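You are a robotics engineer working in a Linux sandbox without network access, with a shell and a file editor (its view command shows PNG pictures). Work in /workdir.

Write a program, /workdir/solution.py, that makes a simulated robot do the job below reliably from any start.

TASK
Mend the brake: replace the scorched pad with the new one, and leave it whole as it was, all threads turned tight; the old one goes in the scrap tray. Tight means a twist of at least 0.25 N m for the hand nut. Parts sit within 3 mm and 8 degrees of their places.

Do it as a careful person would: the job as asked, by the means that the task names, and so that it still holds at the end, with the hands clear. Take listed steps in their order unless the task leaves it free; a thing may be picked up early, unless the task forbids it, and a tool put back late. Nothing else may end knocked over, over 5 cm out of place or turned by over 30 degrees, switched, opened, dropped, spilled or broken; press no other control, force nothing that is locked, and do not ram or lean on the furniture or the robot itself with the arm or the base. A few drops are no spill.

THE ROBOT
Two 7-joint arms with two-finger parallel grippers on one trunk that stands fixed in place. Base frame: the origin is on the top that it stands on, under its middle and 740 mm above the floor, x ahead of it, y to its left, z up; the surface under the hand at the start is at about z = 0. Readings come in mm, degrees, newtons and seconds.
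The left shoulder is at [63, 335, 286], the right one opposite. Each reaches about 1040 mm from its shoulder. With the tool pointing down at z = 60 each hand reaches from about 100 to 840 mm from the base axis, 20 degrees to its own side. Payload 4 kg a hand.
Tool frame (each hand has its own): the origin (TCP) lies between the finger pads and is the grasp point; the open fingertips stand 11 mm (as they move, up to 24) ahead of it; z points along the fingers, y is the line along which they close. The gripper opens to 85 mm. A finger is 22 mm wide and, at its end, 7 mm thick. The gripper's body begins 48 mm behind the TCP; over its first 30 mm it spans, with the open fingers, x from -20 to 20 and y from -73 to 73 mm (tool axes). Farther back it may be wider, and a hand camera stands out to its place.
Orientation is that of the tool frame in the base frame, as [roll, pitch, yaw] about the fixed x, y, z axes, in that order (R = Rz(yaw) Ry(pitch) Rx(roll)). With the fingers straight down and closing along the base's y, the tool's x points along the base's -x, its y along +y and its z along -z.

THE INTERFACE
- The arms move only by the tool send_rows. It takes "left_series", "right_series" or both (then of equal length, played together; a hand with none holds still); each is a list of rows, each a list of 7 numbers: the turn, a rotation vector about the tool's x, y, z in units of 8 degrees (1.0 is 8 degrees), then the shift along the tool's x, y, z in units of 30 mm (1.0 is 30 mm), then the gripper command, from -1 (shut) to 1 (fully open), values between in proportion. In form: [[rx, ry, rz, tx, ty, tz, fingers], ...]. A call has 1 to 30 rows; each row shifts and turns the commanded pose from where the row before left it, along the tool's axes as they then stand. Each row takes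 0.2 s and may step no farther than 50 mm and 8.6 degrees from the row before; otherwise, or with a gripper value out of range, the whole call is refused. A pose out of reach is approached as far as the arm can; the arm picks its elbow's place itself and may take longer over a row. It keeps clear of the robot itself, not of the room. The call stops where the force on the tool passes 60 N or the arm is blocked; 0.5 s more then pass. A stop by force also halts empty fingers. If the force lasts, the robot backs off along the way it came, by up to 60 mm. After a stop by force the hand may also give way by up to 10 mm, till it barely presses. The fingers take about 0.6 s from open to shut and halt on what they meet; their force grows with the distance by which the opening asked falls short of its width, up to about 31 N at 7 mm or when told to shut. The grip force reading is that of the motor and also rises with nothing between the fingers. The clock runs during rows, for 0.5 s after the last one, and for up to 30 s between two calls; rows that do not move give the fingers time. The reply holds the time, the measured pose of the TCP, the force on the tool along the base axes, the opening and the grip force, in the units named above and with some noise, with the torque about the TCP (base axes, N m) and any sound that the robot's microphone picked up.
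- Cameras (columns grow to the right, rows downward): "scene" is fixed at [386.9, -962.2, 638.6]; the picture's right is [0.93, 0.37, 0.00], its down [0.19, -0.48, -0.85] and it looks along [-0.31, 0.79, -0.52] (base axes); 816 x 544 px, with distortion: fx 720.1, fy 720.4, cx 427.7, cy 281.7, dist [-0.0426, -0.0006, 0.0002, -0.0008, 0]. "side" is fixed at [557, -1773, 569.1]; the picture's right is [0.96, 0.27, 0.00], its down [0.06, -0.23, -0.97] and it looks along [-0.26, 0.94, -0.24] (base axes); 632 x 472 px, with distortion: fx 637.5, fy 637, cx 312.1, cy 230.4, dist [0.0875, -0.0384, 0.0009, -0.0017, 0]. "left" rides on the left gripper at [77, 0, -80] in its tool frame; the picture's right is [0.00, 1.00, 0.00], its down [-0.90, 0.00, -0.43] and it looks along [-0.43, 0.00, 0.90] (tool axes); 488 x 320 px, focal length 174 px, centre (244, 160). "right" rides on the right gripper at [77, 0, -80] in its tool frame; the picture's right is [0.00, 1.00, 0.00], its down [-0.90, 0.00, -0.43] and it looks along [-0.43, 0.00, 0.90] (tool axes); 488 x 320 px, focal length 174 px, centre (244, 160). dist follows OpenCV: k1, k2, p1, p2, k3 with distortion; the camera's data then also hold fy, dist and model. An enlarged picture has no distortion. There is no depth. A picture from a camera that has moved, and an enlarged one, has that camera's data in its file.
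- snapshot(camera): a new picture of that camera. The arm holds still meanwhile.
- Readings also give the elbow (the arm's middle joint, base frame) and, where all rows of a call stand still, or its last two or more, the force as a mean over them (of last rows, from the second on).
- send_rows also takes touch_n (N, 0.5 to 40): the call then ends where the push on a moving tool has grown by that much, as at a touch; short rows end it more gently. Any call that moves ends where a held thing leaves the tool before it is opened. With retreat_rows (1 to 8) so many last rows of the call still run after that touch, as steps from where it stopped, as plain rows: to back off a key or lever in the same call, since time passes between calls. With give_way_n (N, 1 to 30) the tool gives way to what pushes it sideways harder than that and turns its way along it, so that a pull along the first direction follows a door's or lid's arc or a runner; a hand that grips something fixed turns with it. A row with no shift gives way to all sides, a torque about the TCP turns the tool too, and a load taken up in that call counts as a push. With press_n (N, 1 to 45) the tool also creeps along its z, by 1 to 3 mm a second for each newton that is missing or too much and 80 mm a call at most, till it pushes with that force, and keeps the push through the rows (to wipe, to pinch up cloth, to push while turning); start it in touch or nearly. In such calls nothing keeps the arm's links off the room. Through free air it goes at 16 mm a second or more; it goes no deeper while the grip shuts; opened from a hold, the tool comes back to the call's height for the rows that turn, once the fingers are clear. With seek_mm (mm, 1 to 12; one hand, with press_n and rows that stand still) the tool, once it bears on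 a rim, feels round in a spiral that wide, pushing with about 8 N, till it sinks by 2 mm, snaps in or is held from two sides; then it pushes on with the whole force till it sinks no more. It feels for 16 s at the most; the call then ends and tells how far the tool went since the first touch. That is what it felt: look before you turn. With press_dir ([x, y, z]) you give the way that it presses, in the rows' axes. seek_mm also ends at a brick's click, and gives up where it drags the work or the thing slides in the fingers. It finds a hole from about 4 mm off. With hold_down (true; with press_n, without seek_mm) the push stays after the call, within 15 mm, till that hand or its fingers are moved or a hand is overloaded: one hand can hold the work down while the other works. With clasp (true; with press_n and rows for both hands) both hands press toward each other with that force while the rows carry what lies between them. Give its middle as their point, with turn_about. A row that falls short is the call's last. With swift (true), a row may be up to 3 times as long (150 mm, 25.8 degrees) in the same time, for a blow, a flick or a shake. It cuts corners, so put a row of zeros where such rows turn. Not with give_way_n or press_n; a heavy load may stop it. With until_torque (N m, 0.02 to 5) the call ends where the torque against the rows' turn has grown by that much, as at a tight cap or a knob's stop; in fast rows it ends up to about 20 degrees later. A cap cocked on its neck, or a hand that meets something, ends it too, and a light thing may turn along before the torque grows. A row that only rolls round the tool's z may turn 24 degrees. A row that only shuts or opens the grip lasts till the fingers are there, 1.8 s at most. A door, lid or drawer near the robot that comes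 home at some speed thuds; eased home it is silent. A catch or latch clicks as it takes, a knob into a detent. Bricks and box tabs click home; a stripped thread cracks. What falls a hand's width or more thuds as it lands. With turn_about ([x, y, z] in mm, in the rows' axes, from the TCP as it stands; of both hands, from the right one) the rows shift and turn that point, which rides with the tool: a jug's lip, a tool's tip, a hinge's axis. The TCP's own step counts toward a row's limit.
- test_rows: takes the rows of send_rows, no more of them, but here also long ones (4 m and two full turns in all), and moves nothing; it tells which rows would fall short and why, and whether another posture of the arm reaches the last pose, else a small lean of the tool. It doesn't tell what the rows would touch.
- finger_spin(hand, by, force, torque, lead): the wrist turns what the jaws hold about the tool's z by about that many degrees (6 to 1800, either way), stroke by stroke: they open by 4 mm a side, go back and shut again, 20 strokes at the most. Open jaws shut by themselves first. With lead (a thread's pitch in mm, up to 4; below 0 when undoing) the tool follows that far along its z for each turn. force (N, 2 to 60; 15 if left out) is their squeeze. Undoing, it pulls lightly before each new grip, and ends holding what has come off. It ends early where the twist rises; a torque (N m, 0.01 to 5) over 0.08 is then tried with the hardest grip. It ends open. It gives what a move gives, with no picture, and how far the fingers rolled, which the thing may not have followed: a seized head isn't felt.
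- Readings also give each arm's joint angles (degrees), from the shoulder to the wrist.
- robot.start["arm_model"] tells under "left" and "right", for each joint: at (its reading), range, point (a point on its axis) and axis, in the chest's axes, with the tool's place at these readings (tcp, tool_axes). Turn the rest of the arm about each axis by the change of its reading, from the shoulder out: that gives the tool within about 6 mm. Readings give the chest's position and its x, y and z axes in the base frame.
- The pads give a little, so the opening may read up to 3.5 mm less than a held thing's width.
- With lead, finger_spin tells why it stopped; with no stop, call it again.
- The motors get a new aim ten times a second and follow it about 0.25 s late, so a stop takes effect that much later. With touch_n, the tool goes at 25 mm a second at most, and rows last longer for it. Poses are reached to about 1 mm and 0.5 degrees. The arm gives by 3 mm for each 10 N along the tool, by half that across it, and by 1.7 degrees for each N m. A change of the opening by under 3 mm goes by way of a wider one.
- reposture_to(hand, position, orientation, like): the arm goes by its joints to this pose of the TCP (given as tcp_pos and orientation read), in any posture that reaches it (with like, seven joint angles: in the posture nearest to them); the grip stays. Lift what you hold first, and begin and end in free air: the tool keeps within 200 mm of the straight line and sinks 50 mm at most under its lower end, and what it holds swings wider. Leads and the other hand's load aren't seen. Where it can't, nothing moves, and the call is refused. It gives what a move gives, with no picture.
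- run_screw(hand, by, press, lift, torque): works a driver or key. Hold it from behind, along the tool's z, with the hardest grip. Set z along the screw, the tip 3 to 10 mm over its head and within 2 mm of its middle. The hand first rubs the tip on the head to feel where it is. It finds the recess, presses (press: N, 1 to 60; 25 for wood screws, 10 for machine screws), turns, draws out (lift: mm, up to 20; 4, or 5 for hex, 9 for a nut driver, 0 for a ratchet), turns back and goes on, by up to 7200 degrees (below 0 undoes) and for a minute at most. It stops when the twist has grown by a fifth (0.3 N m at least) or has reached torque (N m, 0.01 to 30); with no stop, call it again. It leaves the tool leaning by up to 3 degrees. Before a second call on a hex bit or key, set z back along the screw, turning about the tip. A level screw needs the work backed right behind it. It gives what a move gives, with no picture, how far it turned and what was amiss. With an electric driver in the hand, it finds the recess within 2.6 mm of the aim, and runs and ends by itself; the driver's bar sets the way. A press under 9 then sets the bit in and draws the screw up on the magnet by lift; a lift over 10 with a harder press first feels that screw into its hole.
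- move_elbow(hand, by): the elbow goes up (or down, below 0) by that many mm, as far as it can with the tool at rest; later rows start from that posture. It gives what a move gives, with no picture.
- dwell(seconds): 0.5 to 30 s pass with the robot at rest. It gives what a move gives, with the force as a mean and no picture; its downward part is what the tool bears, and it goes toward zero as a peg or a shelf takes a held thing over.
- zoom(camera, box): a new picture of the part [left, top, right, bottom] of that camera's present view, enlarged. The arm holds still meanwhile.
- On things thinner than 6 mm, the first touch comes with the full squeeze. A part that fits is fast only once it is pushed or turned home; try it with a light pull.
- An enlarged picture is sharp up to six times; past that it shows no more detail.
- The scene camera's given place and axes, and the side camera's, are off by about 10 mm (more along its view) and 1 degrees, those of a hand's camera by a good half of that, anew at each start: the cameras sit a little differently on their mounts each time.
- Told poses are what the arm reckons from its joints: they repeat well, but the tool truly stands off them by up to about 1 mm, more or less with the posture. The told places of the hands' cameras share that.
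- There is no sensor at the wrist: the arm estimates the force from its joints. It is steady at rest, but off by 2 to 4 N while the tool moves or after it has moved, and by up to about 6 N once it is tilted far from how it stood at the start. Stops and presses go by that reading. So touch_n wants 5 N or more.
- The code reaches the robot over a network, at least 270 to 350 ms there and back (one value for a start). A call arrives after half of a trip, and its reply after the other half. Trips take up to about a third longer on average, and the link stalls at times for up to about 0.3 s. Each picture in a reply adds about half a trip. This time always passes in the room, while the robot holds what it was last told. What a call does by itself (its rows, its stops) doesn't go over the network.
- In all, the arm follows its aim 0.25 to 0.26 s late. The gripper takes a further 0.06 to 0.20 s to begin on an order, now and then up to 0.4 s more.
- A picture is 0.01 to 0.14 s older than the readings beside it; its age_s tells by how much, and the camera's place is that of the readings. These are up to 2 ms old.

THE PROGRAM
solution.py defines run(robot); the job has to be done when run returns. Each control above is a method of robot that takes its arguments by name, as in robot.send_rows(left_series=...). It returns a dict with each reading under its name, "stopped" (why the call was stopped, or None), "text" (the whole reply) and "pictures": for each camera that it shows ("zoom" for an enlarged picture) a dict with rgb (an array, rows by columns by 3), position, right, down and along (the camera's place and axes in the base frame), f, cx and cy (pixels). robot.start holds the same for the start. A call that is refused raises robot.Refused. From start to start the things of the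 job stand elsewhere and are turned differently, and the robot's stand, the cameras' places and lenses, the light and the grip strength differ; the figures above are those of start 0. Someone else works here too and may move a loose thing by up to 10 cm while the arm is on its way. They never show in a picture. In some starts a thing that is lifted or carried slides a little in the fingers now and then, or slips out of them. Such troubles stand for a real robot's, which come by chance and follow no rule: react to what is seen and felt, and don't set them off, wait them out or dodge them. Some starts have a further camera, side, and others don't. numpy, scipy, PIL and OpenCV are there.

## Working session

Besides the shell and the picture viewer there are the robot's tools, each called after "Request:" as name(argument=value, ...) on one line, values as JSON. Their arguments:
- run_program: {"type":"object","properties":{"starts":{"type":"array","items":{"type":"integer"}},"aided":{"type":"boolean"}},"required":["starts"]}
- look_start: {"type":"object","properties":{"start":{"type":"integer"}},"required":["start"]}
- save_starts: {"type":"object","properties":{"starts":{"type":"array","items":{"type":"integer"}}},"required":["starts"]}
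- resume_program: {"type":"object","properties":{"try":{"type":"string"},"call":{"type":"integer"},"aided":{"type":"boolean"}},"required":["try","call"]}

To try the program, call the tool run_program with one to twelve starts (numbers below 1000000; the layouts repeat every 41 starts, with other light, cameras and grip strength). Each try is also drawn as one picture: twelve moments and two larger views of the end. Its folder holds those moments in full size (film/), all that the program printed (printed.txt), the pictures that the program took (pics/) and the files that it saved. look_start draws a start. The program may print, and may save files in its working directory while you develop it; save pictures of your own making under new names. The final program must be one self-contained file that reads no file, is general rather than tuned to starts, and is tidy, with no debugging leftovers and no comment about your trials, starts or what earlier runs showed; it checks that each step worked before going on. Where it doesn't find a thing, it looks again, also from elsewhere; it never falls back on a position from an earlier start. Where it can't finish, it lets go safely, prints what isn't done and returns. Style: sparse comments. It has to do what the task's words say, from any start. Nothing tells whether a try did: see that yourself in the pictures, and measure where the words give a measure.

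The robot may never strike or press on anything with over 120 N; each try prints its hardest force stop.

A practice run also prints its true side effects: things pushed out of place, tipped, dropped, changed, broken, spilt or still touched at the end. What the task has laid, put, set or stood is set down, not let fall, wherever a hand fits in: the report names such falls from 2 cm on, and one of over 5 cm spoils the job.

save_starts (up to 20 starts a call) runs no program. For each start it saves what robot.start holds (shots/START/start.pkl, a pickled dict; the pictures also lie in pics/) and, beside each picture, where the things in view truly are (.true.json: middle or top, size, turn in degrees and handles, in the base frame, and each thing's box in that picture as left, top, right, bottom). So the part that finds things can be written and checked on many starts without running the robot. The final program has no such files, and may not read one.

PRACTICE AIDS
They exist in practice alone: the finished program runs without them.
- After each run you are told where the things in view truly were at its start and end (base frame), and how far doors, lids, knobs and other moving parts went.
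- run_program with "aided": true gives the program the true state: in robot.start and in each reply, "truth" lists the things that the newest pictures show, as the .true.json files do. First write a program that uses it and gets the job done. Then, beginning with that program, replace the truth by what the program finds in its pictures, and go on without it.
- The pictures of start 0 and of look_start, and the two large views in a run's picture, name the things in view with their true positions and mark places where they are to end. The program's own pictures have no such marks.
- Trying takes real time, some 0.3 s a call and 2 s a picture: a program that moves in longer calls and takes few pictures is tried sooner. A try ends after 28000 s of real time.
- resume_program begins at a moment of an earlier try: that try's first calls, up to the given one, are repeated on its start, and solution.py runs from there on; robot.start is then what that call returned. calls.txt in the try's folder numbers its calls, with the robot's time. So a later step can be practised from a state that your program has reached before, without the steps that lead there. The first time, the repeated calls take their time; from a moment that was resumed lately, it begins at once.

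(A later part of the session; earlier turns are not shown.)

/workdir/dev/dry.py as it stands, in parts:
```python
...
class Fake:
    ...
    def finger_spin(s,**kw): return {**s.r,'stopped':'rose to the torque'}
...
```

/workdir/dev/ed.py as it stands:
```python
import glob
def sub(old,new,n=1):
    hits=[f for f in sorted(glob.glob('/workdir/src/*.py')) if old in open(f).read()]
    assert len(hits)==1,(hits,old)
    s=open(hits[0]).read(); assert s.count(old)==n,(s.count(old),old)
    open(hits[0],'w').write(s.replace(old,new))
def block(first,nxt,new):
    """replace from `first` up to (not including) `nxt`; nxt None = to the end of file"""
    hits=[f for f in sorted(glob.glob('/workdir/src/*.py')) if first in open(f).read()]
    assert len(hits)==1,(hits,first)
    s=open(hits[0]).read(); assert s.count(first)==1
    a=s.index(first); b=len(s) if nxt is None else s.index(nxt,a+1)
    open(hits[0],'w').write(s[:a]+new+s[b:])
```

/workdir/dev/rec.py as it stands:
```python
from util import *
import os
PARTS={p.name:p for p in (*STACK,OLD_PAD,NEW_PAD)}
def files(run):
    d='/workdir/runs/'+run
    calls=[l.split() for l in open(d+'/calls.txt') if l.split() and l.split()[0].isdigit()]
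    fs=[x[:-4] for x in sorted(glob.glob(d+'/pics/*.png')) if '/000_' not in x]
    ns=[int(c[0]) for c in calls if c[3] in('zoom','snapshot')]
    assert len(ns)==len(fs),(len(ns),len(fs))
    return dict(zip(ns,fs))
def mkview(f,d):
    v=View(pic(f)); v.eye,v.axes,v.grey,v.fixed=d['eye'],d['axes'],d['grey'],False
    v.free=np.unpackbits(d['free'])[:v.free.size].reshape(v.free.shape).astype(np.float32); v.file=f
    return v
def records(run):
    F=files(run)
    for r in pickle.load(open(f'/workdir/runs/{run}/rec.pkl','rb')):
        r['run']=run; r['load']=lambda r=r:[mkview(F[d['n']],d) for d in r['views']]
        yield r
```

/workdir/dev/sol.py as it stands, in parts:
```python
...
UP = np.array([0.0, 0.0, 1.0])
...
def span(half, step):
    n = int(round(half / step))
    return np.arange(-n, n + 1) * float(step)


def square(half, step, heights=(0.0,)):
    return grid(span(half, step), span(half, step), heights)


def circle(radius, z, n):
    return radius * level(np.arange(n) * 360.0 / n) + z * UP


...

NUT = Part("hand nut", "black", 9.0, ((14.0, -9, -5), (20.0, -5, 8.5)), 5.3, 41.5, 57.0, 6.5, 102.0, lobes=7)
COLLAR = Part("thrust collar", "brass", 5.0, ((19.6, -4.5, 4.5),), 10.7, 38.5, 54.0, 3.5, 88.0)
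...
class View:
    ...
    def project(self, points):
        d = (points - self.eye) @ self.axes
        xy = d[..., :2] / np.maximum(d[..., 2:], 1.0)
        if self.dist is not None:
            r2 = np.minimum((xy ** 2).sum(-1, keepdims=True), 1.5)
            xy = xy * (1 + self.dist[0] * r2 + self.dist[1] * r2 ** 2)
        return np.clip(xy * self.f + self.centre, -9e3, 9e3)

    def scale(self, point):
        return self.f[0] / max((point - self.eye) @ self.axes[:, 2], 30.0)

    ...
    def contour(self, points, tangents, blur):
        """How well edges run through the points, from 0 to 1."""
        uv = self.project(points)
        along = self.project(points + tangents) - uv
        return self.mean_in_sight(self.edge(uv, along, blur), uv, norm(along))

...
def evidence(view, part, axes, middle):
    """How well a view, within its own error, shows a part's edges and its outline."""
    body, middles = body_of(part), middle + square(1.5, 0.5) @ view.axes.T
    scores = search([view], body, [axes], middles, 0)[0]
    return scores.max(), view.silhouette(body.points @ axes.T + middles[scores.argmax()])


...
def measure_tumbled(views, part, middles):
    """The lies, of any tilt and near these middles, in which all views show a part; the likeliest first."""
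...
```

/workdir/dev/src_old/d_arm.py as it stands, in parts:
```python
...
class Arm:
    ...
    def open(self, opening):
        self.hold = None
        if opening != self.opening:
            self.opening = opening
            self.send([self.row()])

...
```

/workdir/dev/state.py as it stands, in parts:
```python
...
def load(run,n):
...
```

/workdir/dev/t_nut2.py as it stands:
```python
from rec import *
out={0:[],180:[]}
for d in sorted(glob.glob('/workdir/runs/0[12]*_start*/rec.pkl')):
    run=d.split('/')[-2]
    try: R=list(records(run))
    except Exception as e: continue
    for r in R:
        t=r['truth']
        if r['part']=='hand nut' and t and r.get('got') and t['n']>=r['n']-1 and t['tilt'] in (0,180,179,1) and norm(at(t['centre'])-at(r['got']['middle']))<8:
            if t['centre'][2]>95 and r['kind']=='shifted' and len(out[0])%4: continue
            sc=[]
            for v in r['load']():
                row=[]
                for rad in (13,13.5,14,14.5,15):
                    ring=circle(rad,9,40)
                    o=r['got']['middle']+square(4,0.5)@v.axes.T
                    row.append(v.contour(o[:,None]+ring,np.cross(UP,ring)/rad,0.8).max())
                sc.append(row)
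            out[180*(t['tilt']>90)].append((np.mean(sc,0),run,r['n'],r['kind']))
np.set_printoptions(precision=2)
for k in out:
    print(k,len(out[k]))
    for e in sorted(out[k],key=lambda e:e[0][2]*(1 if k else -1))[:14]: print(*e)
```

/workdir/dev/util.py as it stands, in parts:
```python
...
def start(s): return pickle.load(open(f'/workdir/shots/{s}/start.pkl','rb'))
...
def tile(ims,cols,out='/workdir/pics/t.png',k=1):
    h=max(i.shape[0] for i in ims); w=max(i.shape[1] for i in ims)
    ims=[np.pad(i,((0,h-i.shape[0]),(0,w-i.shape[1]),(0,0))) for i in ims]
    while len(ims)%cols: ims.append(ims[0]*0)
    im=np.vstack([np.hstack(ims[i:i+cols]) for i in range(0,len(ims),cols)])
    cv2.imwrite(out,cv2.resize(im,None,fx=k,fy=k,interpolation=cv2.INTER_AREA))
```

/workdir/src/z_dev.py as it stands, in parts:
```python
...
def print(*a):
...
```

```bash
cd /workdir/dev && sed -i "s/for rad in (13,13.5,14,14.5,15)/for rad in (14.5,15,15.5,16,16.5,17)/; s/o=r\['got'\]\['middle'\]+square(4,0.5)@v.axes.T/o=r['got']['middle']+square(1.5,0.5,span(4,1))/" t_nut2.py && time python t_nut2.py; grep -h '"hand nut"' -A12 ../shots/0/pics/000_scene.true.json | head -30 | tr -d '\n '
```

```text
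0 155
[0.45 0.48 0.51 0.55 0.59 0.6 ] 014_start1 129 shifted
[0.42 0.46 0.51 0.54 0.57 0.59] 014_start0 100 shifted
[0.43 0.44 0.49 0.54 0.56 0.58] 014_start0 88 shifted
[0.43 0.41 0.47 0.52 0.56 0.59] 014_start1 141 shifted
[0.46 0.44 0.46 0.5  0.54 0.58] 014_start1 82 shifted
[0.43 0.42 0.42 0.42 0.45 0.51] 016_start8 330 shifted
[0.37 0.39 0.39 0.39 0.37 0.4 ] 026_start4 261 shifted
[0.24 0.3  0.34 0.33 0.35 0.37] 015_start28 80 shifted
[0.32 0.34 0.33 0.33 0.34 0.35] 018_start117 277 shifted
[0.24 0.29 0.33 0.36 0.34 0.34] 018_start117 76 shifted
[0.23 0.29 0.32 0.32 0.36 0.37] 015_start28 197 shifted
[0.32 0.32 0.32 0.33 0.33 0.38] 014_start0 128 shifted
[0.23 0.26 0.31 0.31 0.33 0.35] 014_start1 79 shifted
[0.29 0.32 0.31 0.31 0.31 0.32] 017_start106 91 shifted
180 11
[0.51 0.52 0.48 0.43 0.42 0.4 ] 026_start12 303 shifted
[0.49 0.49 0.48 0.46 0.43 0.41] 026_start12 282 shifted
[0.5  0.5  0.5  0.47 0.43 0.38] 026_start12 279 shifted
[0.51 0.51 0.5  0.45 0.43 0.43] 026_start12 306 shifted
[0.51 0.52 0.51 0.48 0.45 0.4 ] 026_start12 258 shifted
[0.55 0.52 0.52 0.51 0.51 0.52] 026_start12 255 tumbled
[0.57 0.56 0.56 0.55 0.54 0.53] 026_start40 96 tumbled
[0.5  0.59 0.6  0.6  0.53 0.48] 026_start40 397 shifted
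[0.53 0.59 0.62 0.63 0.58 0.49] 026_start40 394 shifted
[0.66 0.7  0.7  0.67 0.59 0.58] 026_start40 111 shifted
[0.61 0.69 0.7  0.67 0.56 0.5 ] 026_start40 344 shifted
{"time_s":0.0,"things":[{"name":"newpad","centre":[150.0,-355.0,10.0],"size":[28.0,28.0,20.0],"yaw":147.0,"tilt":0,"foot_top_z":[0.0,20.0],"box":[420,446,443,473]},{"name":"pad","centre":[137.0,-208.0,32.0],"size":[28.0,28.0,20.0],"yaw":-45.0,"tilt":0,"foot_top_z":[22.0,42.0],"box":[452,375,473,383]},{"name":"pressureplate","centre":[106.0,-177.0,52.0],"size":[120.0,120.0,21.0],"yaw":-45.0,"tilt":0,"foot_top_z":[42.0,63.0],"box":[410,328,492,378]},{"name":"brakespring","centre":[106.0,-177.0,73.0],"size":[35.0,33.0,20.0],"yaw":-45.0,"tilt":0,"foot_top_z":[63.0,83.0],"box":[438,332,463,346]},{"name":"thrustcollar","centre":[106.0,-177.0,88.0],"size":[40.0,38.0,10.0],"yaw":-45.0,"tilt":0,"foot_top_z":[83.0,93.0],"box":[436,322,465,336]},{"name":"handnut","centre":[106.0,-177.0,102.0],"size":[42.0,41.0,18.0],"yaw":-45.0,"tilt":0,"foot_top_z":[93.0,111.0],"box":[436,304,466,329]},{"name":"scorchedpad","centre":[95.0,-219.0,32.0],"size":[28.0,28.0,20.0],"yaw":-45.0,"tilt":0,"foot_top_z":[22.0,42.0],"box":[421,371,440,381]},{"name":"scraptray","top":[259.0,-286.0,4.0],"size":[108.0,88.0],"yaw":-175.0},{"name":"leaflet","centre":[323.0,-2.0,133.0],"size":[420.0,193.0,265.0],"yaw":-39.0,"tilt":0,"foot_top_z":[0.0,265.0],"box":[493,141,804,450]}]}
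real	0m7.761s
user	0m7.816s
sys	0m0.148s
```

```bash
cd /workdir/dev && cat > t_nut.py <<'E'
from rec import *
ims=[]
for run,n in [('014_start1',129),('014_start0',100),('014_start0',88),('016_start8',330),('026_start4',261),('015_start28',80),('018_start117',277),('026_start12',303),('026_start12',255),('026_start40',96)]:
    for r in records(run):
        if r['part']=='hand nut' and r['n']==n:
            t=r['truth']
            for v in r['load']():
                c=v.project(np.array(t['centre'],float)); h=int(32*v.scale(np.array(t['centre'],float)))
                im=(255*v.rgb[:,:,::-1]**.5).astype(np.uint8).copy()
                for u in v.project(r['got']['middle']+circle(15.2,9,30)): cv2.circle(im,(int(u[0]+.5),int(u[1]+.5)),0,(0,255,0),-1)
                im=cv2.getRectSubPix(im,(2*h,2*h),tuple(map(float,c)))
                im=cv2.resize(im,(200,200)); cv2.putText(im,'%s %d %s %d'%(run,r['n'],r['kind'][0],t['tilt']),(2,12),0,.4,(0,255,0)); ims.append(im)
print(len(ims)); tile(ims[:48],6)
E
python t_nut.py
```

```text
12
```

View /workdir/pics/t.png

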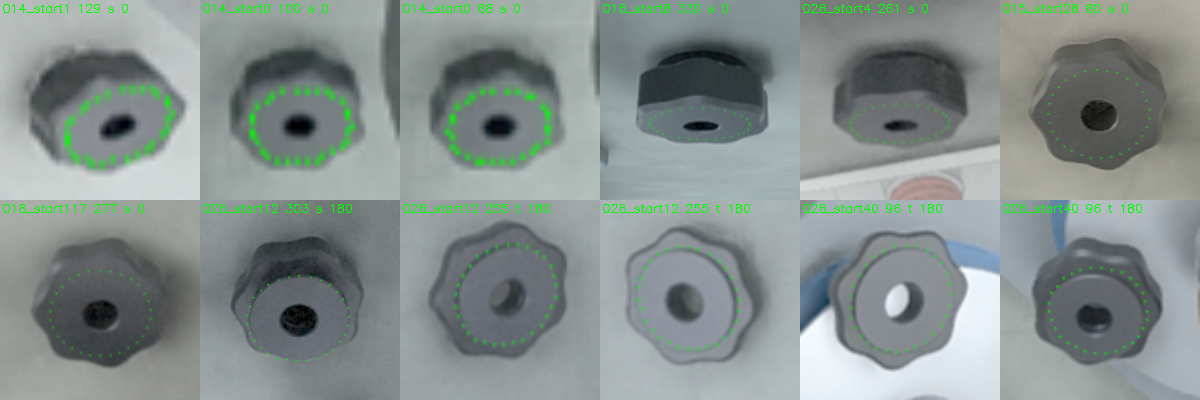

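```bash
cd /workdir/dev && python - <<'E'
from ed import *
sub("((14.0, -9, -5), (20.0, -5, 8.5))","((15.2, -8.7, -5), (20.0, -5, 8.5))")
E
cat > t_nut3.py <<'E'
from rec import *
import sol
np.set_printoptions(precision=2)
for d in sorted(glob.glob('/workdir/runs/0[12]*_start*/rec.pkl')):
    run=d.split('/')[-2]
    if run<'015': continue
    try: R=list(records(run))
    except Exception as e: continue
    for r in R:
        t=r['truth']
        if r['part']=='hand nut' and r['kind']=='tumbled' and t and r.get('got'):
            V=r['load'](); L=measure_tumbled(V,NUT,r['arg'].astype(float))
            print(run,r['n'],t['centre'],t['tilt'])
            seen=set()
            for l in L:
                k=round(l.tilt/45)
                if k in seen: continue
                seen.add(k)
                ring=circle(15.2,9,40); o=l.middle+square(1.5,0.5,span(4,1))
                print('    ',l.middle,round(l.tilt),np.array([evidence(v,NUT,l.axes,l.middle) for v in V]).ravel(),'ring',np.array([v.contour(o[:,None]+ring,np.cross(UP,ring)/15,0.8).max() for v in V]))
E
time python t_nut3.py
```

```text
016_start17 338 [293.0, -70.0, 9.0] 0
     [294.95 -68.83  11.2 ] 0 [0.51 0.95 0.52 0.95] ring [0.28 0.22]
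016_start17 356 [292.0, -64.0, 9.0] 0
     [295.47 -65.72  13.29] 0 [0.45 0.86 0.49 0.88] ring [0.23 0.28]
     [296.39 -65.14  13.85] 170 [0.38 0.98 0.46 0.99] ring [0.24 0.28]
016_start3 99 [50.0, -150.0, 111.0] 0
     [  49.32 -149.59  112.04] 0 [0.44 0.87 0.47 0.8 ] ring [0.32 0.31]
     [  49.58 -149.69  114.42] 179 [0.37 0.94 0.36 0.88] ring [0.32 0.27]
016_start8 317 [335.0, 234.0, 21.0] 90
     [335.6  233.98  23.44] 90 [0.53 0.95 0.55 0.92] ring [0.33 0.39]
     [338.69 235.44  19.29] 26 [0.49 0.99 0.48 0.98] ring [0.34 0.38]
     [337.62 234.89  15.26] 0 [0.35 0.89 0.42 0.96] ring [0.26 0.34]
017_start102 250 [50.0, -150.0, 102.0] 0
     [  50.23 -149.79  101.37] 0 [0.39 0.88 0.39 0.89] ring [0.28 0.28]
     [  49.04 -149.54  104.42] 173 [0.29 0.98 0.4  0.94] ring [0.28 0.27]
019_start130 222 [295.0, 168.0, 9.0] 0
     [295.8  167.89  10.19] 0 [0.45 0.93 0.47 0.84] ring [0.25 0.26]
     [295.99 168.7   14.13] 171 [0.37 0.97 0.31 0.98] ring [0.28 0.26]
     [296.64 164.48   8.  ] 24 [0.49 0.93 0.42 0.78] ring [0.29 0.27]
019_start130 243 [360.0, 174.0, 9.0] 0
     [360.68 173.69  10.13] 0 [0.44 0.86 0.45 0.81] ring [0.23 0.25]
     [360.78 174.55  13.83] 170 [0.35 0.95 0.29 0.97] ring [0.25 0.26]
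019_start150 201 [243.0, -88.0, 9.0] 0
     [243.03 -88.51  10.38] 0 [0.48 0.89 0.45 0.86] ring [0.23 0.22]
     [243.06 -88.69  14.32] 172 [0.32 0.87 0.33 0.87] ring [0.3  0.29]
019_start21 287 [71.0, -141.0, 110.0] 0
     [  70.76 -141.6   111.82] 0 [0.77 1.   0.59 0.99] ring [0.18 0.24]
     [  70.88 -141.51  113.72] 174 [0.44 1.   0.41 0.92] ring [0.24 0.24]
019_start21 434 [71.0, -141.0, 110.0] 0
     [  70.56 -142.08  112.08] 0 [0.81 1.   0.57 0.96] ring [0.15 0.22]
     [  70.61 -141.79  112.95] 175 [0.49 1.   0.38 0.87] ring [0.17 0.22]
     [  70.5  -141.43  115.17] 40 [0.36 0.99 0.39 0.92] ring [0.2  0.23]
026_start12 255 [301.0, 224.0, 9.0] 180
     [299.05 224.75   6.23] 0 [0.6  0.99 0.63 0.99] ring [0.55 0.47]
     [298.97 224.55   9.92] 175 [0.5  0.97 0.52 0.98] ring [0.55 0.5 ]
026_start35 238 [204.0, 136.0, 9.0] 0
     [203.06 136.14  11.81] 0 [0.51 0.9  0.51 0.95] ring [0.21 0.23]
     [203.07 133.58  15.8 ] 171 [0.38 0.89 0.29 0.89] ring [0.25 0.29]
026_start37 91 [197.0, -155.0, 11.0] 10
     [ 197.6  -155.42   12.73] 0 [0.55 0.94 0.48 0.94] ring [0.24 0.31]
     [ 197.16 -154.02   13.1 ] 164 [0.41 0.99 0.36 0.95] ring [0.27 0.33]
026_start37 274 [185.0, -146.0, 9.0] 0
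     [ 185.14 -147.21   10.11] 0 [0.48 0.88 0.47 0.9 ] ring [0.25 0.26]
     [ 185.27 -147.39   12.15] 176 [0.36 0.87 0.34 0.9 ] ring [0.27 0.28]
026_start4 93 [356.0, -323.0, 21.0] 90
     [ 356.01 -322.82   21.08] 90 [0.51 0.96 0.44 0.97] ring [0.47 0.3 ]
026_start40 96 [191.0, -196.0, 56.0] 180
     [ 191.16 -194.91   52.38] 0 [0.38 0.81 0.38 0.84] ring [0.53 0.61]
     [ 191.43 -194.4    56.51] 174 [0.42 0.77 0.46 0.84] ring [0.56 0.61]
026_start40 370 [230.0, -315.0, 9.0] 180
     [ 226.49 -314.56    5.94] 0 [0.42 0.79 0.45 0.93] ring [0.49 0.45]
     [ 226.26 -314.98    9.94] 173 [0.47 0.9  0.42 0.93] ring [0.53 0.44]
     [ 226.16 -315.87    7.42] 23 [0.53 1.   0.53 1.  ] ring [0.52 0.43]
026_start40 427 [292.0, -263.0, 9.0] 180
     [ 290.37 -262.21    9.8 ] 177 [0.54 1.   0.64 1.  ] ring [0.51 0.54]
     [ 289.42 -261.45    6.93] 0 [0.37 0.88 0.42 0.76] ring [0.46 0.56]
     [ 289.62 -262.69    6.21] 30 [0.29 0.87 0.37 0.89] ring [0.45 0.55]
real	0m45.370s
user	0m45.507s
sys	0m1.354s
```

```bash
cd /workdir && grep -n "fing" runs/026_start20/log.txt | cut -c1-420; dev/L 026_start20 284 291 200; python -c "
import pickle
s=pickle.load(open('shots/20/start.pkl','rb')); print(s['arm_model']['left']['range'])"; grep -h " fing " runs/01[5-9]*/log.txt runs/026*/log.txt | sed 's/.*rolled/rolled/' | cut -c1-60 | sort | uniq -c | sort -rn | head -20
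```

```text
164:[155 313] PRINT Setback: the new pad slipped out of the fingers.
213:[206 399] PRINT Setback: the brake spring slipped out of the fingers.
294:[286 620]    fing l 0 {'by': 540, 'force': 40, 'torque': 0.6, 'lead': 1.5} [49.5, -150.6, 118.5] [179.7   0.4  90.6] F [-0.2, -0.9, -2.3] Tz -0.07 w 61.60 q3 -60.90 q6 64.90  ['fingers rolled: 540.0', 'strokes: 4']
295:[287 633]    fing l 0 {'by': 540, 'force': 40, 'torque': 0.6, 'lead': 1.5} [49.6, -150.8, 118.4] [179.9   0.2  83.1] F [-0.2, -0.2, -3.2] Tz -0.26 w 61.20 q3 -62.50 q6 66.00  ['fingers rolled: 1.0', 'strokes: 2', 'stopped: the twist at the wrist rose to the torque asked for']
[284 579] send l 9 {'until_torque': 0.4} [49.7, -151.0, 118.1] [-179.9 0.2 -119.7] F [-0.8, -1.5, -1.0] w 40.70 ['stopped in row 8 (left hand): the torque grew by the amount asked; 
[285 581] send l 4 [49.3, -150.6, 117.1] [180. -0.2 -90.3] F [-2.1, -0.1, -1.8] w 56.90 
[286 620] fing l 0 {'by': 540, 'force': 40, 'torque': 0.6, 'lead': 1.5} [49.5, -150.6, 118.5] [179.7 0.4 90.6] F [-0.2, -0.9, -2.3] w 61.60 ['fingers rolled: 540.0', 'strokes: 4']
[287 633] fing l 0 {'by': 540, 'force': 40, 'torque': 0.6, 'lead': 1.5} [49.6, -150.8, 118.4] [179.9 0.2 83.1] F [-0.2, -0.2, -3.2] w 61.20 ['fingers rolled: 1.0', 'strokes: 2', 'stopped: the twist at
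[288 634] send l 4 [50.1, -150.2, 163.0] [179.9 0.2 83.1] F [2.7, 0.6, -3.4] w 61.20 
[289 634] shifted hand nut [ 49.5 -150.9 102. ] 12.00 -> [ 49.7 -150.7 102. ] tilt 0/0 met 0.67 1.00 true ([50.0, -150.0, 102.0], 0, 137.0)
[289 634] STEP check_tray
[290 637] move l 0 {'by': 300} [49.2, -150.6, 163.3] [179.8 0.3 83. ] F [-1.2, -0.5, -3.4] w 61.20 ['left hand out of reach, approached as far as the arm can: row 1']
[291 650] move l 0 {'by': 300} [49.2, -150.5, 163.0] [179.9 0.2 83. ] F [-0.8, 0.1, -2.4] w 61.20 ['left hand out of reach, approached as far as the arm can: row 1']
[291 650] PRINT Setback: the left arm finds no way there.
[[-175.0, 175.0], [-126.0, 126.0], [-175.0, 175.0], [2.0, 145.0], [-175.0, 175.0], [-117.0, 117.0], [-175.0, 175.0]]
     29 rolled: 1.0', 'strokes: 2', 'stopped: the twist at the wrist
      6 rolled: 10.0', 'strokes: 2', 'stopped: the twist at the wris
      3 rolled: 16.0', 'strokes: 2', 'stopped: the twist at the wris
      2 rolled: 540.0', 'strokes: 4']
      2 rolled: 21.0', 'strokes: 2', 'stopped: the twist at the wris
      2 rolled: 17.0', 'strokes: 2', 'stopped: the twist at the wris
      1 rolled: 70.0', 'strokes: 3', 'stopped: the twist at the wris
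      1 rolled: 67.0', 'strokes: 4', 'stopped: the twist at the wris
      1 rolled: 540.0', 'strokes: 7']
      1 rolled: 460.0', 'strokes: 8', 'stopped: the twist at the wri
      1 rolled: 431.0', 'strokes: 7', 'stopped: the twist at the wri
      1 rolled: 412.0', 'strokes: 8', 'stopped: the twist at the wri
      1 rolled: 370.0', 'strokes: 5', 'stopped: the twist at the wri
      1 rolled: 37.0', 'strokes: 2', 'stopped: the twist at the wris
      1 rolled: 31.0', 'strokes: 2', 'stopped: the twist at the wris
      1 rolled: 26.0', 'strokes: 2', 'stopped: the twist at the wris
      1 rolled: 252.0', 'strokes: 4', 'stopped: the twist at the wri
      1 rolled: 223.0', 'strokes: 5', 'stopped: the twist at the wri
      1 rolled: 212.0', 'strokes: 4', 'stopped: the twist at the wri
      1 rolled: 20.0', 'strokes: 2', 'stopped: the twist at the wris
```

```bash
cd /workdir && for f in runs/01[5-9]*/log.txt runs/026*/log.txt; do grep -B3 " fing " $f | grep -v "^--" | awk -v f=$f 'BEGIN{printf "%s ", substr(f,6,12)} {s=$0; match(s,/\] \[[^]]*\] F/); o=substr(s,RSTART+3,RLENGTH-6); n=split(o,a," "); t=""; if (s ~ /fing /) {match(s,/rolled: [0-9.]*/); t=" " substr(s,RSTART+8,RLENGTH-8) "r"} else if (s ~ /torque grew/) t="!"; printf "%s%s | ", a[n], t} END{print ""}'; done | awk '{ if ($0 ~ / [0-9][0-9][0-9]?\.0r/) print}' | head -40
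```

```text
015_start12/ 169.5 | 130.4! | 80.3 | 69. 370.0r | 
015_start28/ 110.8 | 51.! | 21.2 | -0.9 21.0r | 
015_start5/l 69.1 | 35.7! | -20.4 | -100.1 252.0r | 
016_start10/ 10.8 | -22.4! | -79. | 101.8 540.0r | -92.5 10.0r | 
016_start2/l 166.8 | 129.3! | 77.1 | -17.1 67.0r | 
016_start3/l -1.1 | -43.7! | -90.6 | -113.9 10.0r | 
016_start8/l 166.8 | 128.1! | 77.4 | -7. 431.0r | 
017_start102 -0.8 | -28.6! | -90.6 | -103.4 1.0r | -1.5 | -3.9! | -90.5 | -139.1 223.0r | 
017_start105 69.3 | 23.1! | -20.4 | -40.3 16.0r | 
017_start107 69.3 | 49.5! | -20.4 | -40.7 10.0r | 
017_start88/ 69.4 | 41.4! | -20.4 | -47.8 16.0r | 
017_start91/ 69. | 41.8! | -20.6 | -8.9 31.0r | 
017_start96/ 69.3 | 34.2! | -20.8 | -40. 17.0r | 
018_start108 -0.9 | -48.5! | -89.5 | 74.7 540.0r | -109.4 1.0r | 
018_start112 71.5 | -49.5! | -7.4 | 91.6 460.0r | 
018_start113 69.1 | 37.! | -20.2 | -0.3 26.0r | 
018_start115 69.1 | 9.7! | -21.1 | -39.2 17.0r | 
018_start117 111. | 92.1! | 21.2 | 4.5 10.0r | 
018_start119 69.1 | 39.! | -20.6 | -6.7 37.0r | 
018_start120 69.1 | 33.9! | -20.3 | -113.5 70.0r | 
019_start125 166.6 | 132.3! | 77.3 | 41.3 212.0r | 
019_start130 111.3 | 84.4! | 22.2 | 10.8 12.0r | 
019_start143 -0.8 | -44.2! | -90. | -100.9 10.0r | 
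026_start20/ -15.8 | -119.7! | -90.3 | 90.6 540.0r | 83.1 1.0r | 
026_start21/ -13.5 | -119.8! | -87.6 | -103.2 10.0r | 
026_start35/ 106.3 | 13.5! | 32.2 | 7.5 20.0r | 
026_start37/ 43.9 | -61.5! | -29.8 | -96. 412.0r | 
026_start4/l 44.4 | -56.6! | -30.5 | -54.1 21.0r | 
026_start7/l 106.5 | 17.1! | 32. | 8.1 16.0r | 
```

```bash
cd /workdir && awk '{n=substr($1,2)+0} n>=262 && n<=285' runs/026_start20/log.txt | sed -e 's/  */ /g; s/ q3 [-0-9.]* q6 [-0-9.]*//' | cut -c1-250; grep -i -E "nut|turn" runs/026_start20/report.txt 2>/dev/null | head; ls runs/026_start20
```

```text
[262 506] send l 9 {'until_torque': 0.4} [49.6, -150.7, 124.3] [-179.7 -0.1 -166.3] F [-0.8, 3.5, -2.3] Tz -0.14 w 41.80 
[263 510] send l 10 [49.1, -151.0, 124.1] [179.8 -0.2 -16.2] F [-1.3, 1.1, -2.1] Tz -0.28 w 57.60 EL 263 213 21 
[264 513] send l 9 {'until_torque': 0.4} [49.8, -150.6, 124.0] [-179.7 0. -166.5] F [-1.0, 2.3, -0.7] Tz -0.07 w 42.10 
[265 517] send l 10 [49.1, -150.5, 123.8] [180. 0.1 -16. ] F [-0.5, -1.5, -2.6] Tz 0.01 w 57.60 EL 267 219 26 
[266 520] send l 9 {'until_torque': 0.4} [49.9, -150.6, 123.9] [-179.7 0. -166.3] F [-0.1, 2.0, -2.2] Tz -0.14 w 42.10 
[267 523] send l 10 [49.5, -151.4, 123.4] [179.9 -0.1 -16.1] F [-2.2, -0.5, -3.6] Tz -0.20 w 57.60 EL 266 218 24 
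[268 526] send l 9 {'until_torque': 0.4} [49.5, -151.0, 122.6] [-179.7 0. -166.3] F [-3.5, 1.8, -1.5] Tz -0.01 w 41.80 
[269 530] send l 10 [50.0, -151.3, 122.4] [-179.9 0. -16.1] F [-1.7, -0.4, -0.1] Tz -0.19 w 57.20 EL 267 219 25 
[270 533] send l 9 {'until_torque': 0.4} [49.6, -150.9, 122.2] [-179.7 0.1 -166.4] F [-1.7, 2.9, -0.5] Tz -0.08 w 41.00 
[271 536] send l 10 [50.0, -151.2, 121.4] [-179.9 0. -16. ] F [-2.4, -1.1, -1.2] Tz -0.17 w 56.90 EL 265 218 24 
[272 539] send l 9 {'until_torque': 0.4} [49.5, -151.0, 121.0] [-179.6 0. -166.2] F [-2.2, 1.0, -2.7] Tz -0.04 w 41.00 
[273 542] send l 10 [49.8, -151.1, 120.9] [179.9 0. -15.9] F [-1.6, -1.6, -2.5] Tz -0.15 w 56.90 EL 265 217 23 
[274 546] send l 9 {'until_torque': 0.4} [49.7, -150.7, 121.0] [-179.7 0. -166.3] F [-2.8, 2.8, -0.3] Tz -0.11 w 41.80 
[275 549] send l 10 [49.0, -150.1, 120.6] [179.7 -0.1 -16. ] F [0.3, -0.9, -2.3] Tz -0.15 w 57.20 EL 266 217 24 
[276 552] send l 9 {'until_torque': 0.4} [49.3, -150.8, 120.1] [-179.6 0.1 -166.4] F [-0.8, 1.2, -1.1] Tz 0.03 w 41.80 
[277 556] send l 10 [49.0, -150.8, 119.7] [179.8 0. -16. ] F [0.4, -1.2, -1.8] Tz -0.10 w 57.60 EL 265 217 23 
[278 559] send l 9 {'until_torque': 0.4} [49.8, -150.9, 119.1] [-179.6 0.1 -166.3] F [-3.6, 4.7, -1.6] Tz -0.07 w 42.10 
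[279 562] send l 10 [49.5, -151.8, 119.7] [179.6 -0.1 -15.8] F [-0.3, -0.1, -1.4] Tz 0.00 w 57.60 EL 264 216 23 
[280 565] send l 9 {'until_torque': 0.4} [49.2, -150.8, 118.9] [-179.7 0. -166.4] F [-4.3, 3.7, -0.7] Tz -0.16 w 41.80 
[281 569] send l 10 [49.4, -151.3, 118.4] [179.9 0. -15.9] F [-1.7, 1.3, -3.2] Tz -0.17 w 57.60 EL 264 217 23 
[282 572] send l 9 {'until_torque': 0.4} [49.4, -151.0, 118.1] [-179.6 0. -166.6] F [-2.4, 2.8, -1.6] Tz -0.14 w 41.00 
[283 576] send l 10 [49.4, -150.8, 118.2] [-179.9 0. -15.8] F [0.4, -1.6, -0.8] Tz -0.15 w 57.20 EL 263 216 22 
[284 579] send l 9 {'until_torque': 0.4} [49.7, -151.0, 118.1] [-179.9 0.2 -119.7] F [-0.8, -1.5, -1.0] Tz -0.19 w 40.70 ['stopped in row 8 (left hand): the torque grew by the amount asked; the commanded pose is now the measured one']
[285 581] send l 4 [49.3, -150.6, 117.1] [180. -0.2 -90.3] F [-2.1, -0.1, -1.8] Tz -0.11 w 56.90 
calls.txt
film
film.png
log.txt
pics
printed.txt
rec.pkl
solution.py
state_134.pkl
state_155.pkl
state_206.pkl
state_291.pkl
state_293.pkl
state_295.pkl
state_297.pkl
state_299.pkl
state_301.pkl
state_303.pkl
state_305.pkl
```

```bash
cd /workdir && cp solution.py /tmp/sol_keep.py && cat > solution.py <<'E'
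def run(robot):
    def nut(tag):
        r = robot.snapshot(camera="left")
        print(tag, [(t["centre"], t["yaw"]) for t in r.get("truth", []) if t["name"] == "hand nut"])
    nut("before")
    for by in (540, 60, 60):
        r = robot.finger_spin(hand="left", by=by, force=40, torque=0.6, lead=1.5)
        print(r["left_orientation"], r["left_tcp_pos"], r["left_torque"], [l for l in r["text"].split("\n") if not l.startswith(("left_", "right_", "chest"))])
        nut("after")
E
tail -n 22 runs/026_start20/calls.txt | head -12 | cut -c1-120
```

```text
286 619.9 s finger_spin
287 632.7 s finger_spin
288 634.3 s send_rows
289 634.7 s zoom
290 637.4 s move_elbow
291 649.5 s move_elbow
292 661.9 s move_elbow
293 673.7 s move_elbow
294 685.2 s move_elbow
295 696.0 s move_elbow
296 707.4 s move_elbow
297 718.6 s move_elbow
```

Request:
resume_program(try="026_start20", call=285, aided=true)

```text
start 20: the program ran to its end; ended at 616 s after 7 calls; force stops 0; side effects: none; picture: runs/027_start20/film.png
truly, at the start (base frame, mm): new pad middle [173.0, -124.0, 10.0], turned -169.0 degrees; pad middle [50.0, -106.0, 32.0], turned 90.0 degrees; pressure plate middle [50.0, -150.0, 52.0], turned 90.0 degrees; brake spring middle [50.0, -150.0, 73.0], turned 90.0 degrees; thrust collar middle [50.0, -150.0, 88.0], turned 90.0 degrees; hand nut middle [50.0, -150.0, 102.0], turned 90.0 degrees; scorched pad middle [88.0, -128.0, 32.0], turned 90.0 degrees; scrap tray top [156.0, 20.0, 4.0], turned -133.0 degrees; scrap tray middle [156.0, 20.0, 15.0], turned -133.0 degrees
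truly, at the end (base frame, mm): new pad middle [88.0, -128.0, 32.0], turned -168.0 degrees; pad middle [50.0, -106.0, 32.0], turned 90.0 degrees; pressure plate middle [50.0, -150.0, 52.0], turned 102.0 degrees; brake spring middle [50.0, -150.0, 73.0], turned -65.0 degrees; thrust collar middle [50.0, -150.0, 88.0], turned 104.0 degrees; hand nut middle [50.0, -150.0, 102.0], turned 138.0 degrees; scorched pad middle [158.0, 16.0, 14.0], turned 49.0 degrees; scrap tray top [156.0, 20.0, 4.0], turned -133.0 degrees; scrap tray middle [156.0, 20.0, 15.0], turned -133.0 degrees; leaflet middle [-207.0, -150.0, 133.0], turned 87.0 degrees
before [([50.0, -150.0, 102.0], 138.0)]
[180.0, -0.2, -93.2] [49.5, -150.5, 117.1] [0.07, -0.07, -0.05] ['clock: 593.7', 'fingers rolled: 1.0', 'strokes: 2', 'stopped: the twist at the wrist rose to the torque asked for']
after [([50.0, -150.0, 102.0], 139.0)]
[179.9, -0.3, -94.4] [49.5, -151.3, 116.8] [0.08, -0.13, -0.16] ['clock: 606.8', 'fingers rolled: 1.0', 'strokes: 2', 'stopped: the twist at the wrist rose to the torque asked for']
after [([50.0, -150.0, 102.0], 138.0)]
[-179.8, -0.4, -154.7] [50.0, -150.6, 116.6] [-0.07, -0.07, -0.14] ['clock: 615.2', 'fingers rolled: 60.0', 'strokes: 1']
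after [([50.0, -150.0, 102.0], 138.0)]
```

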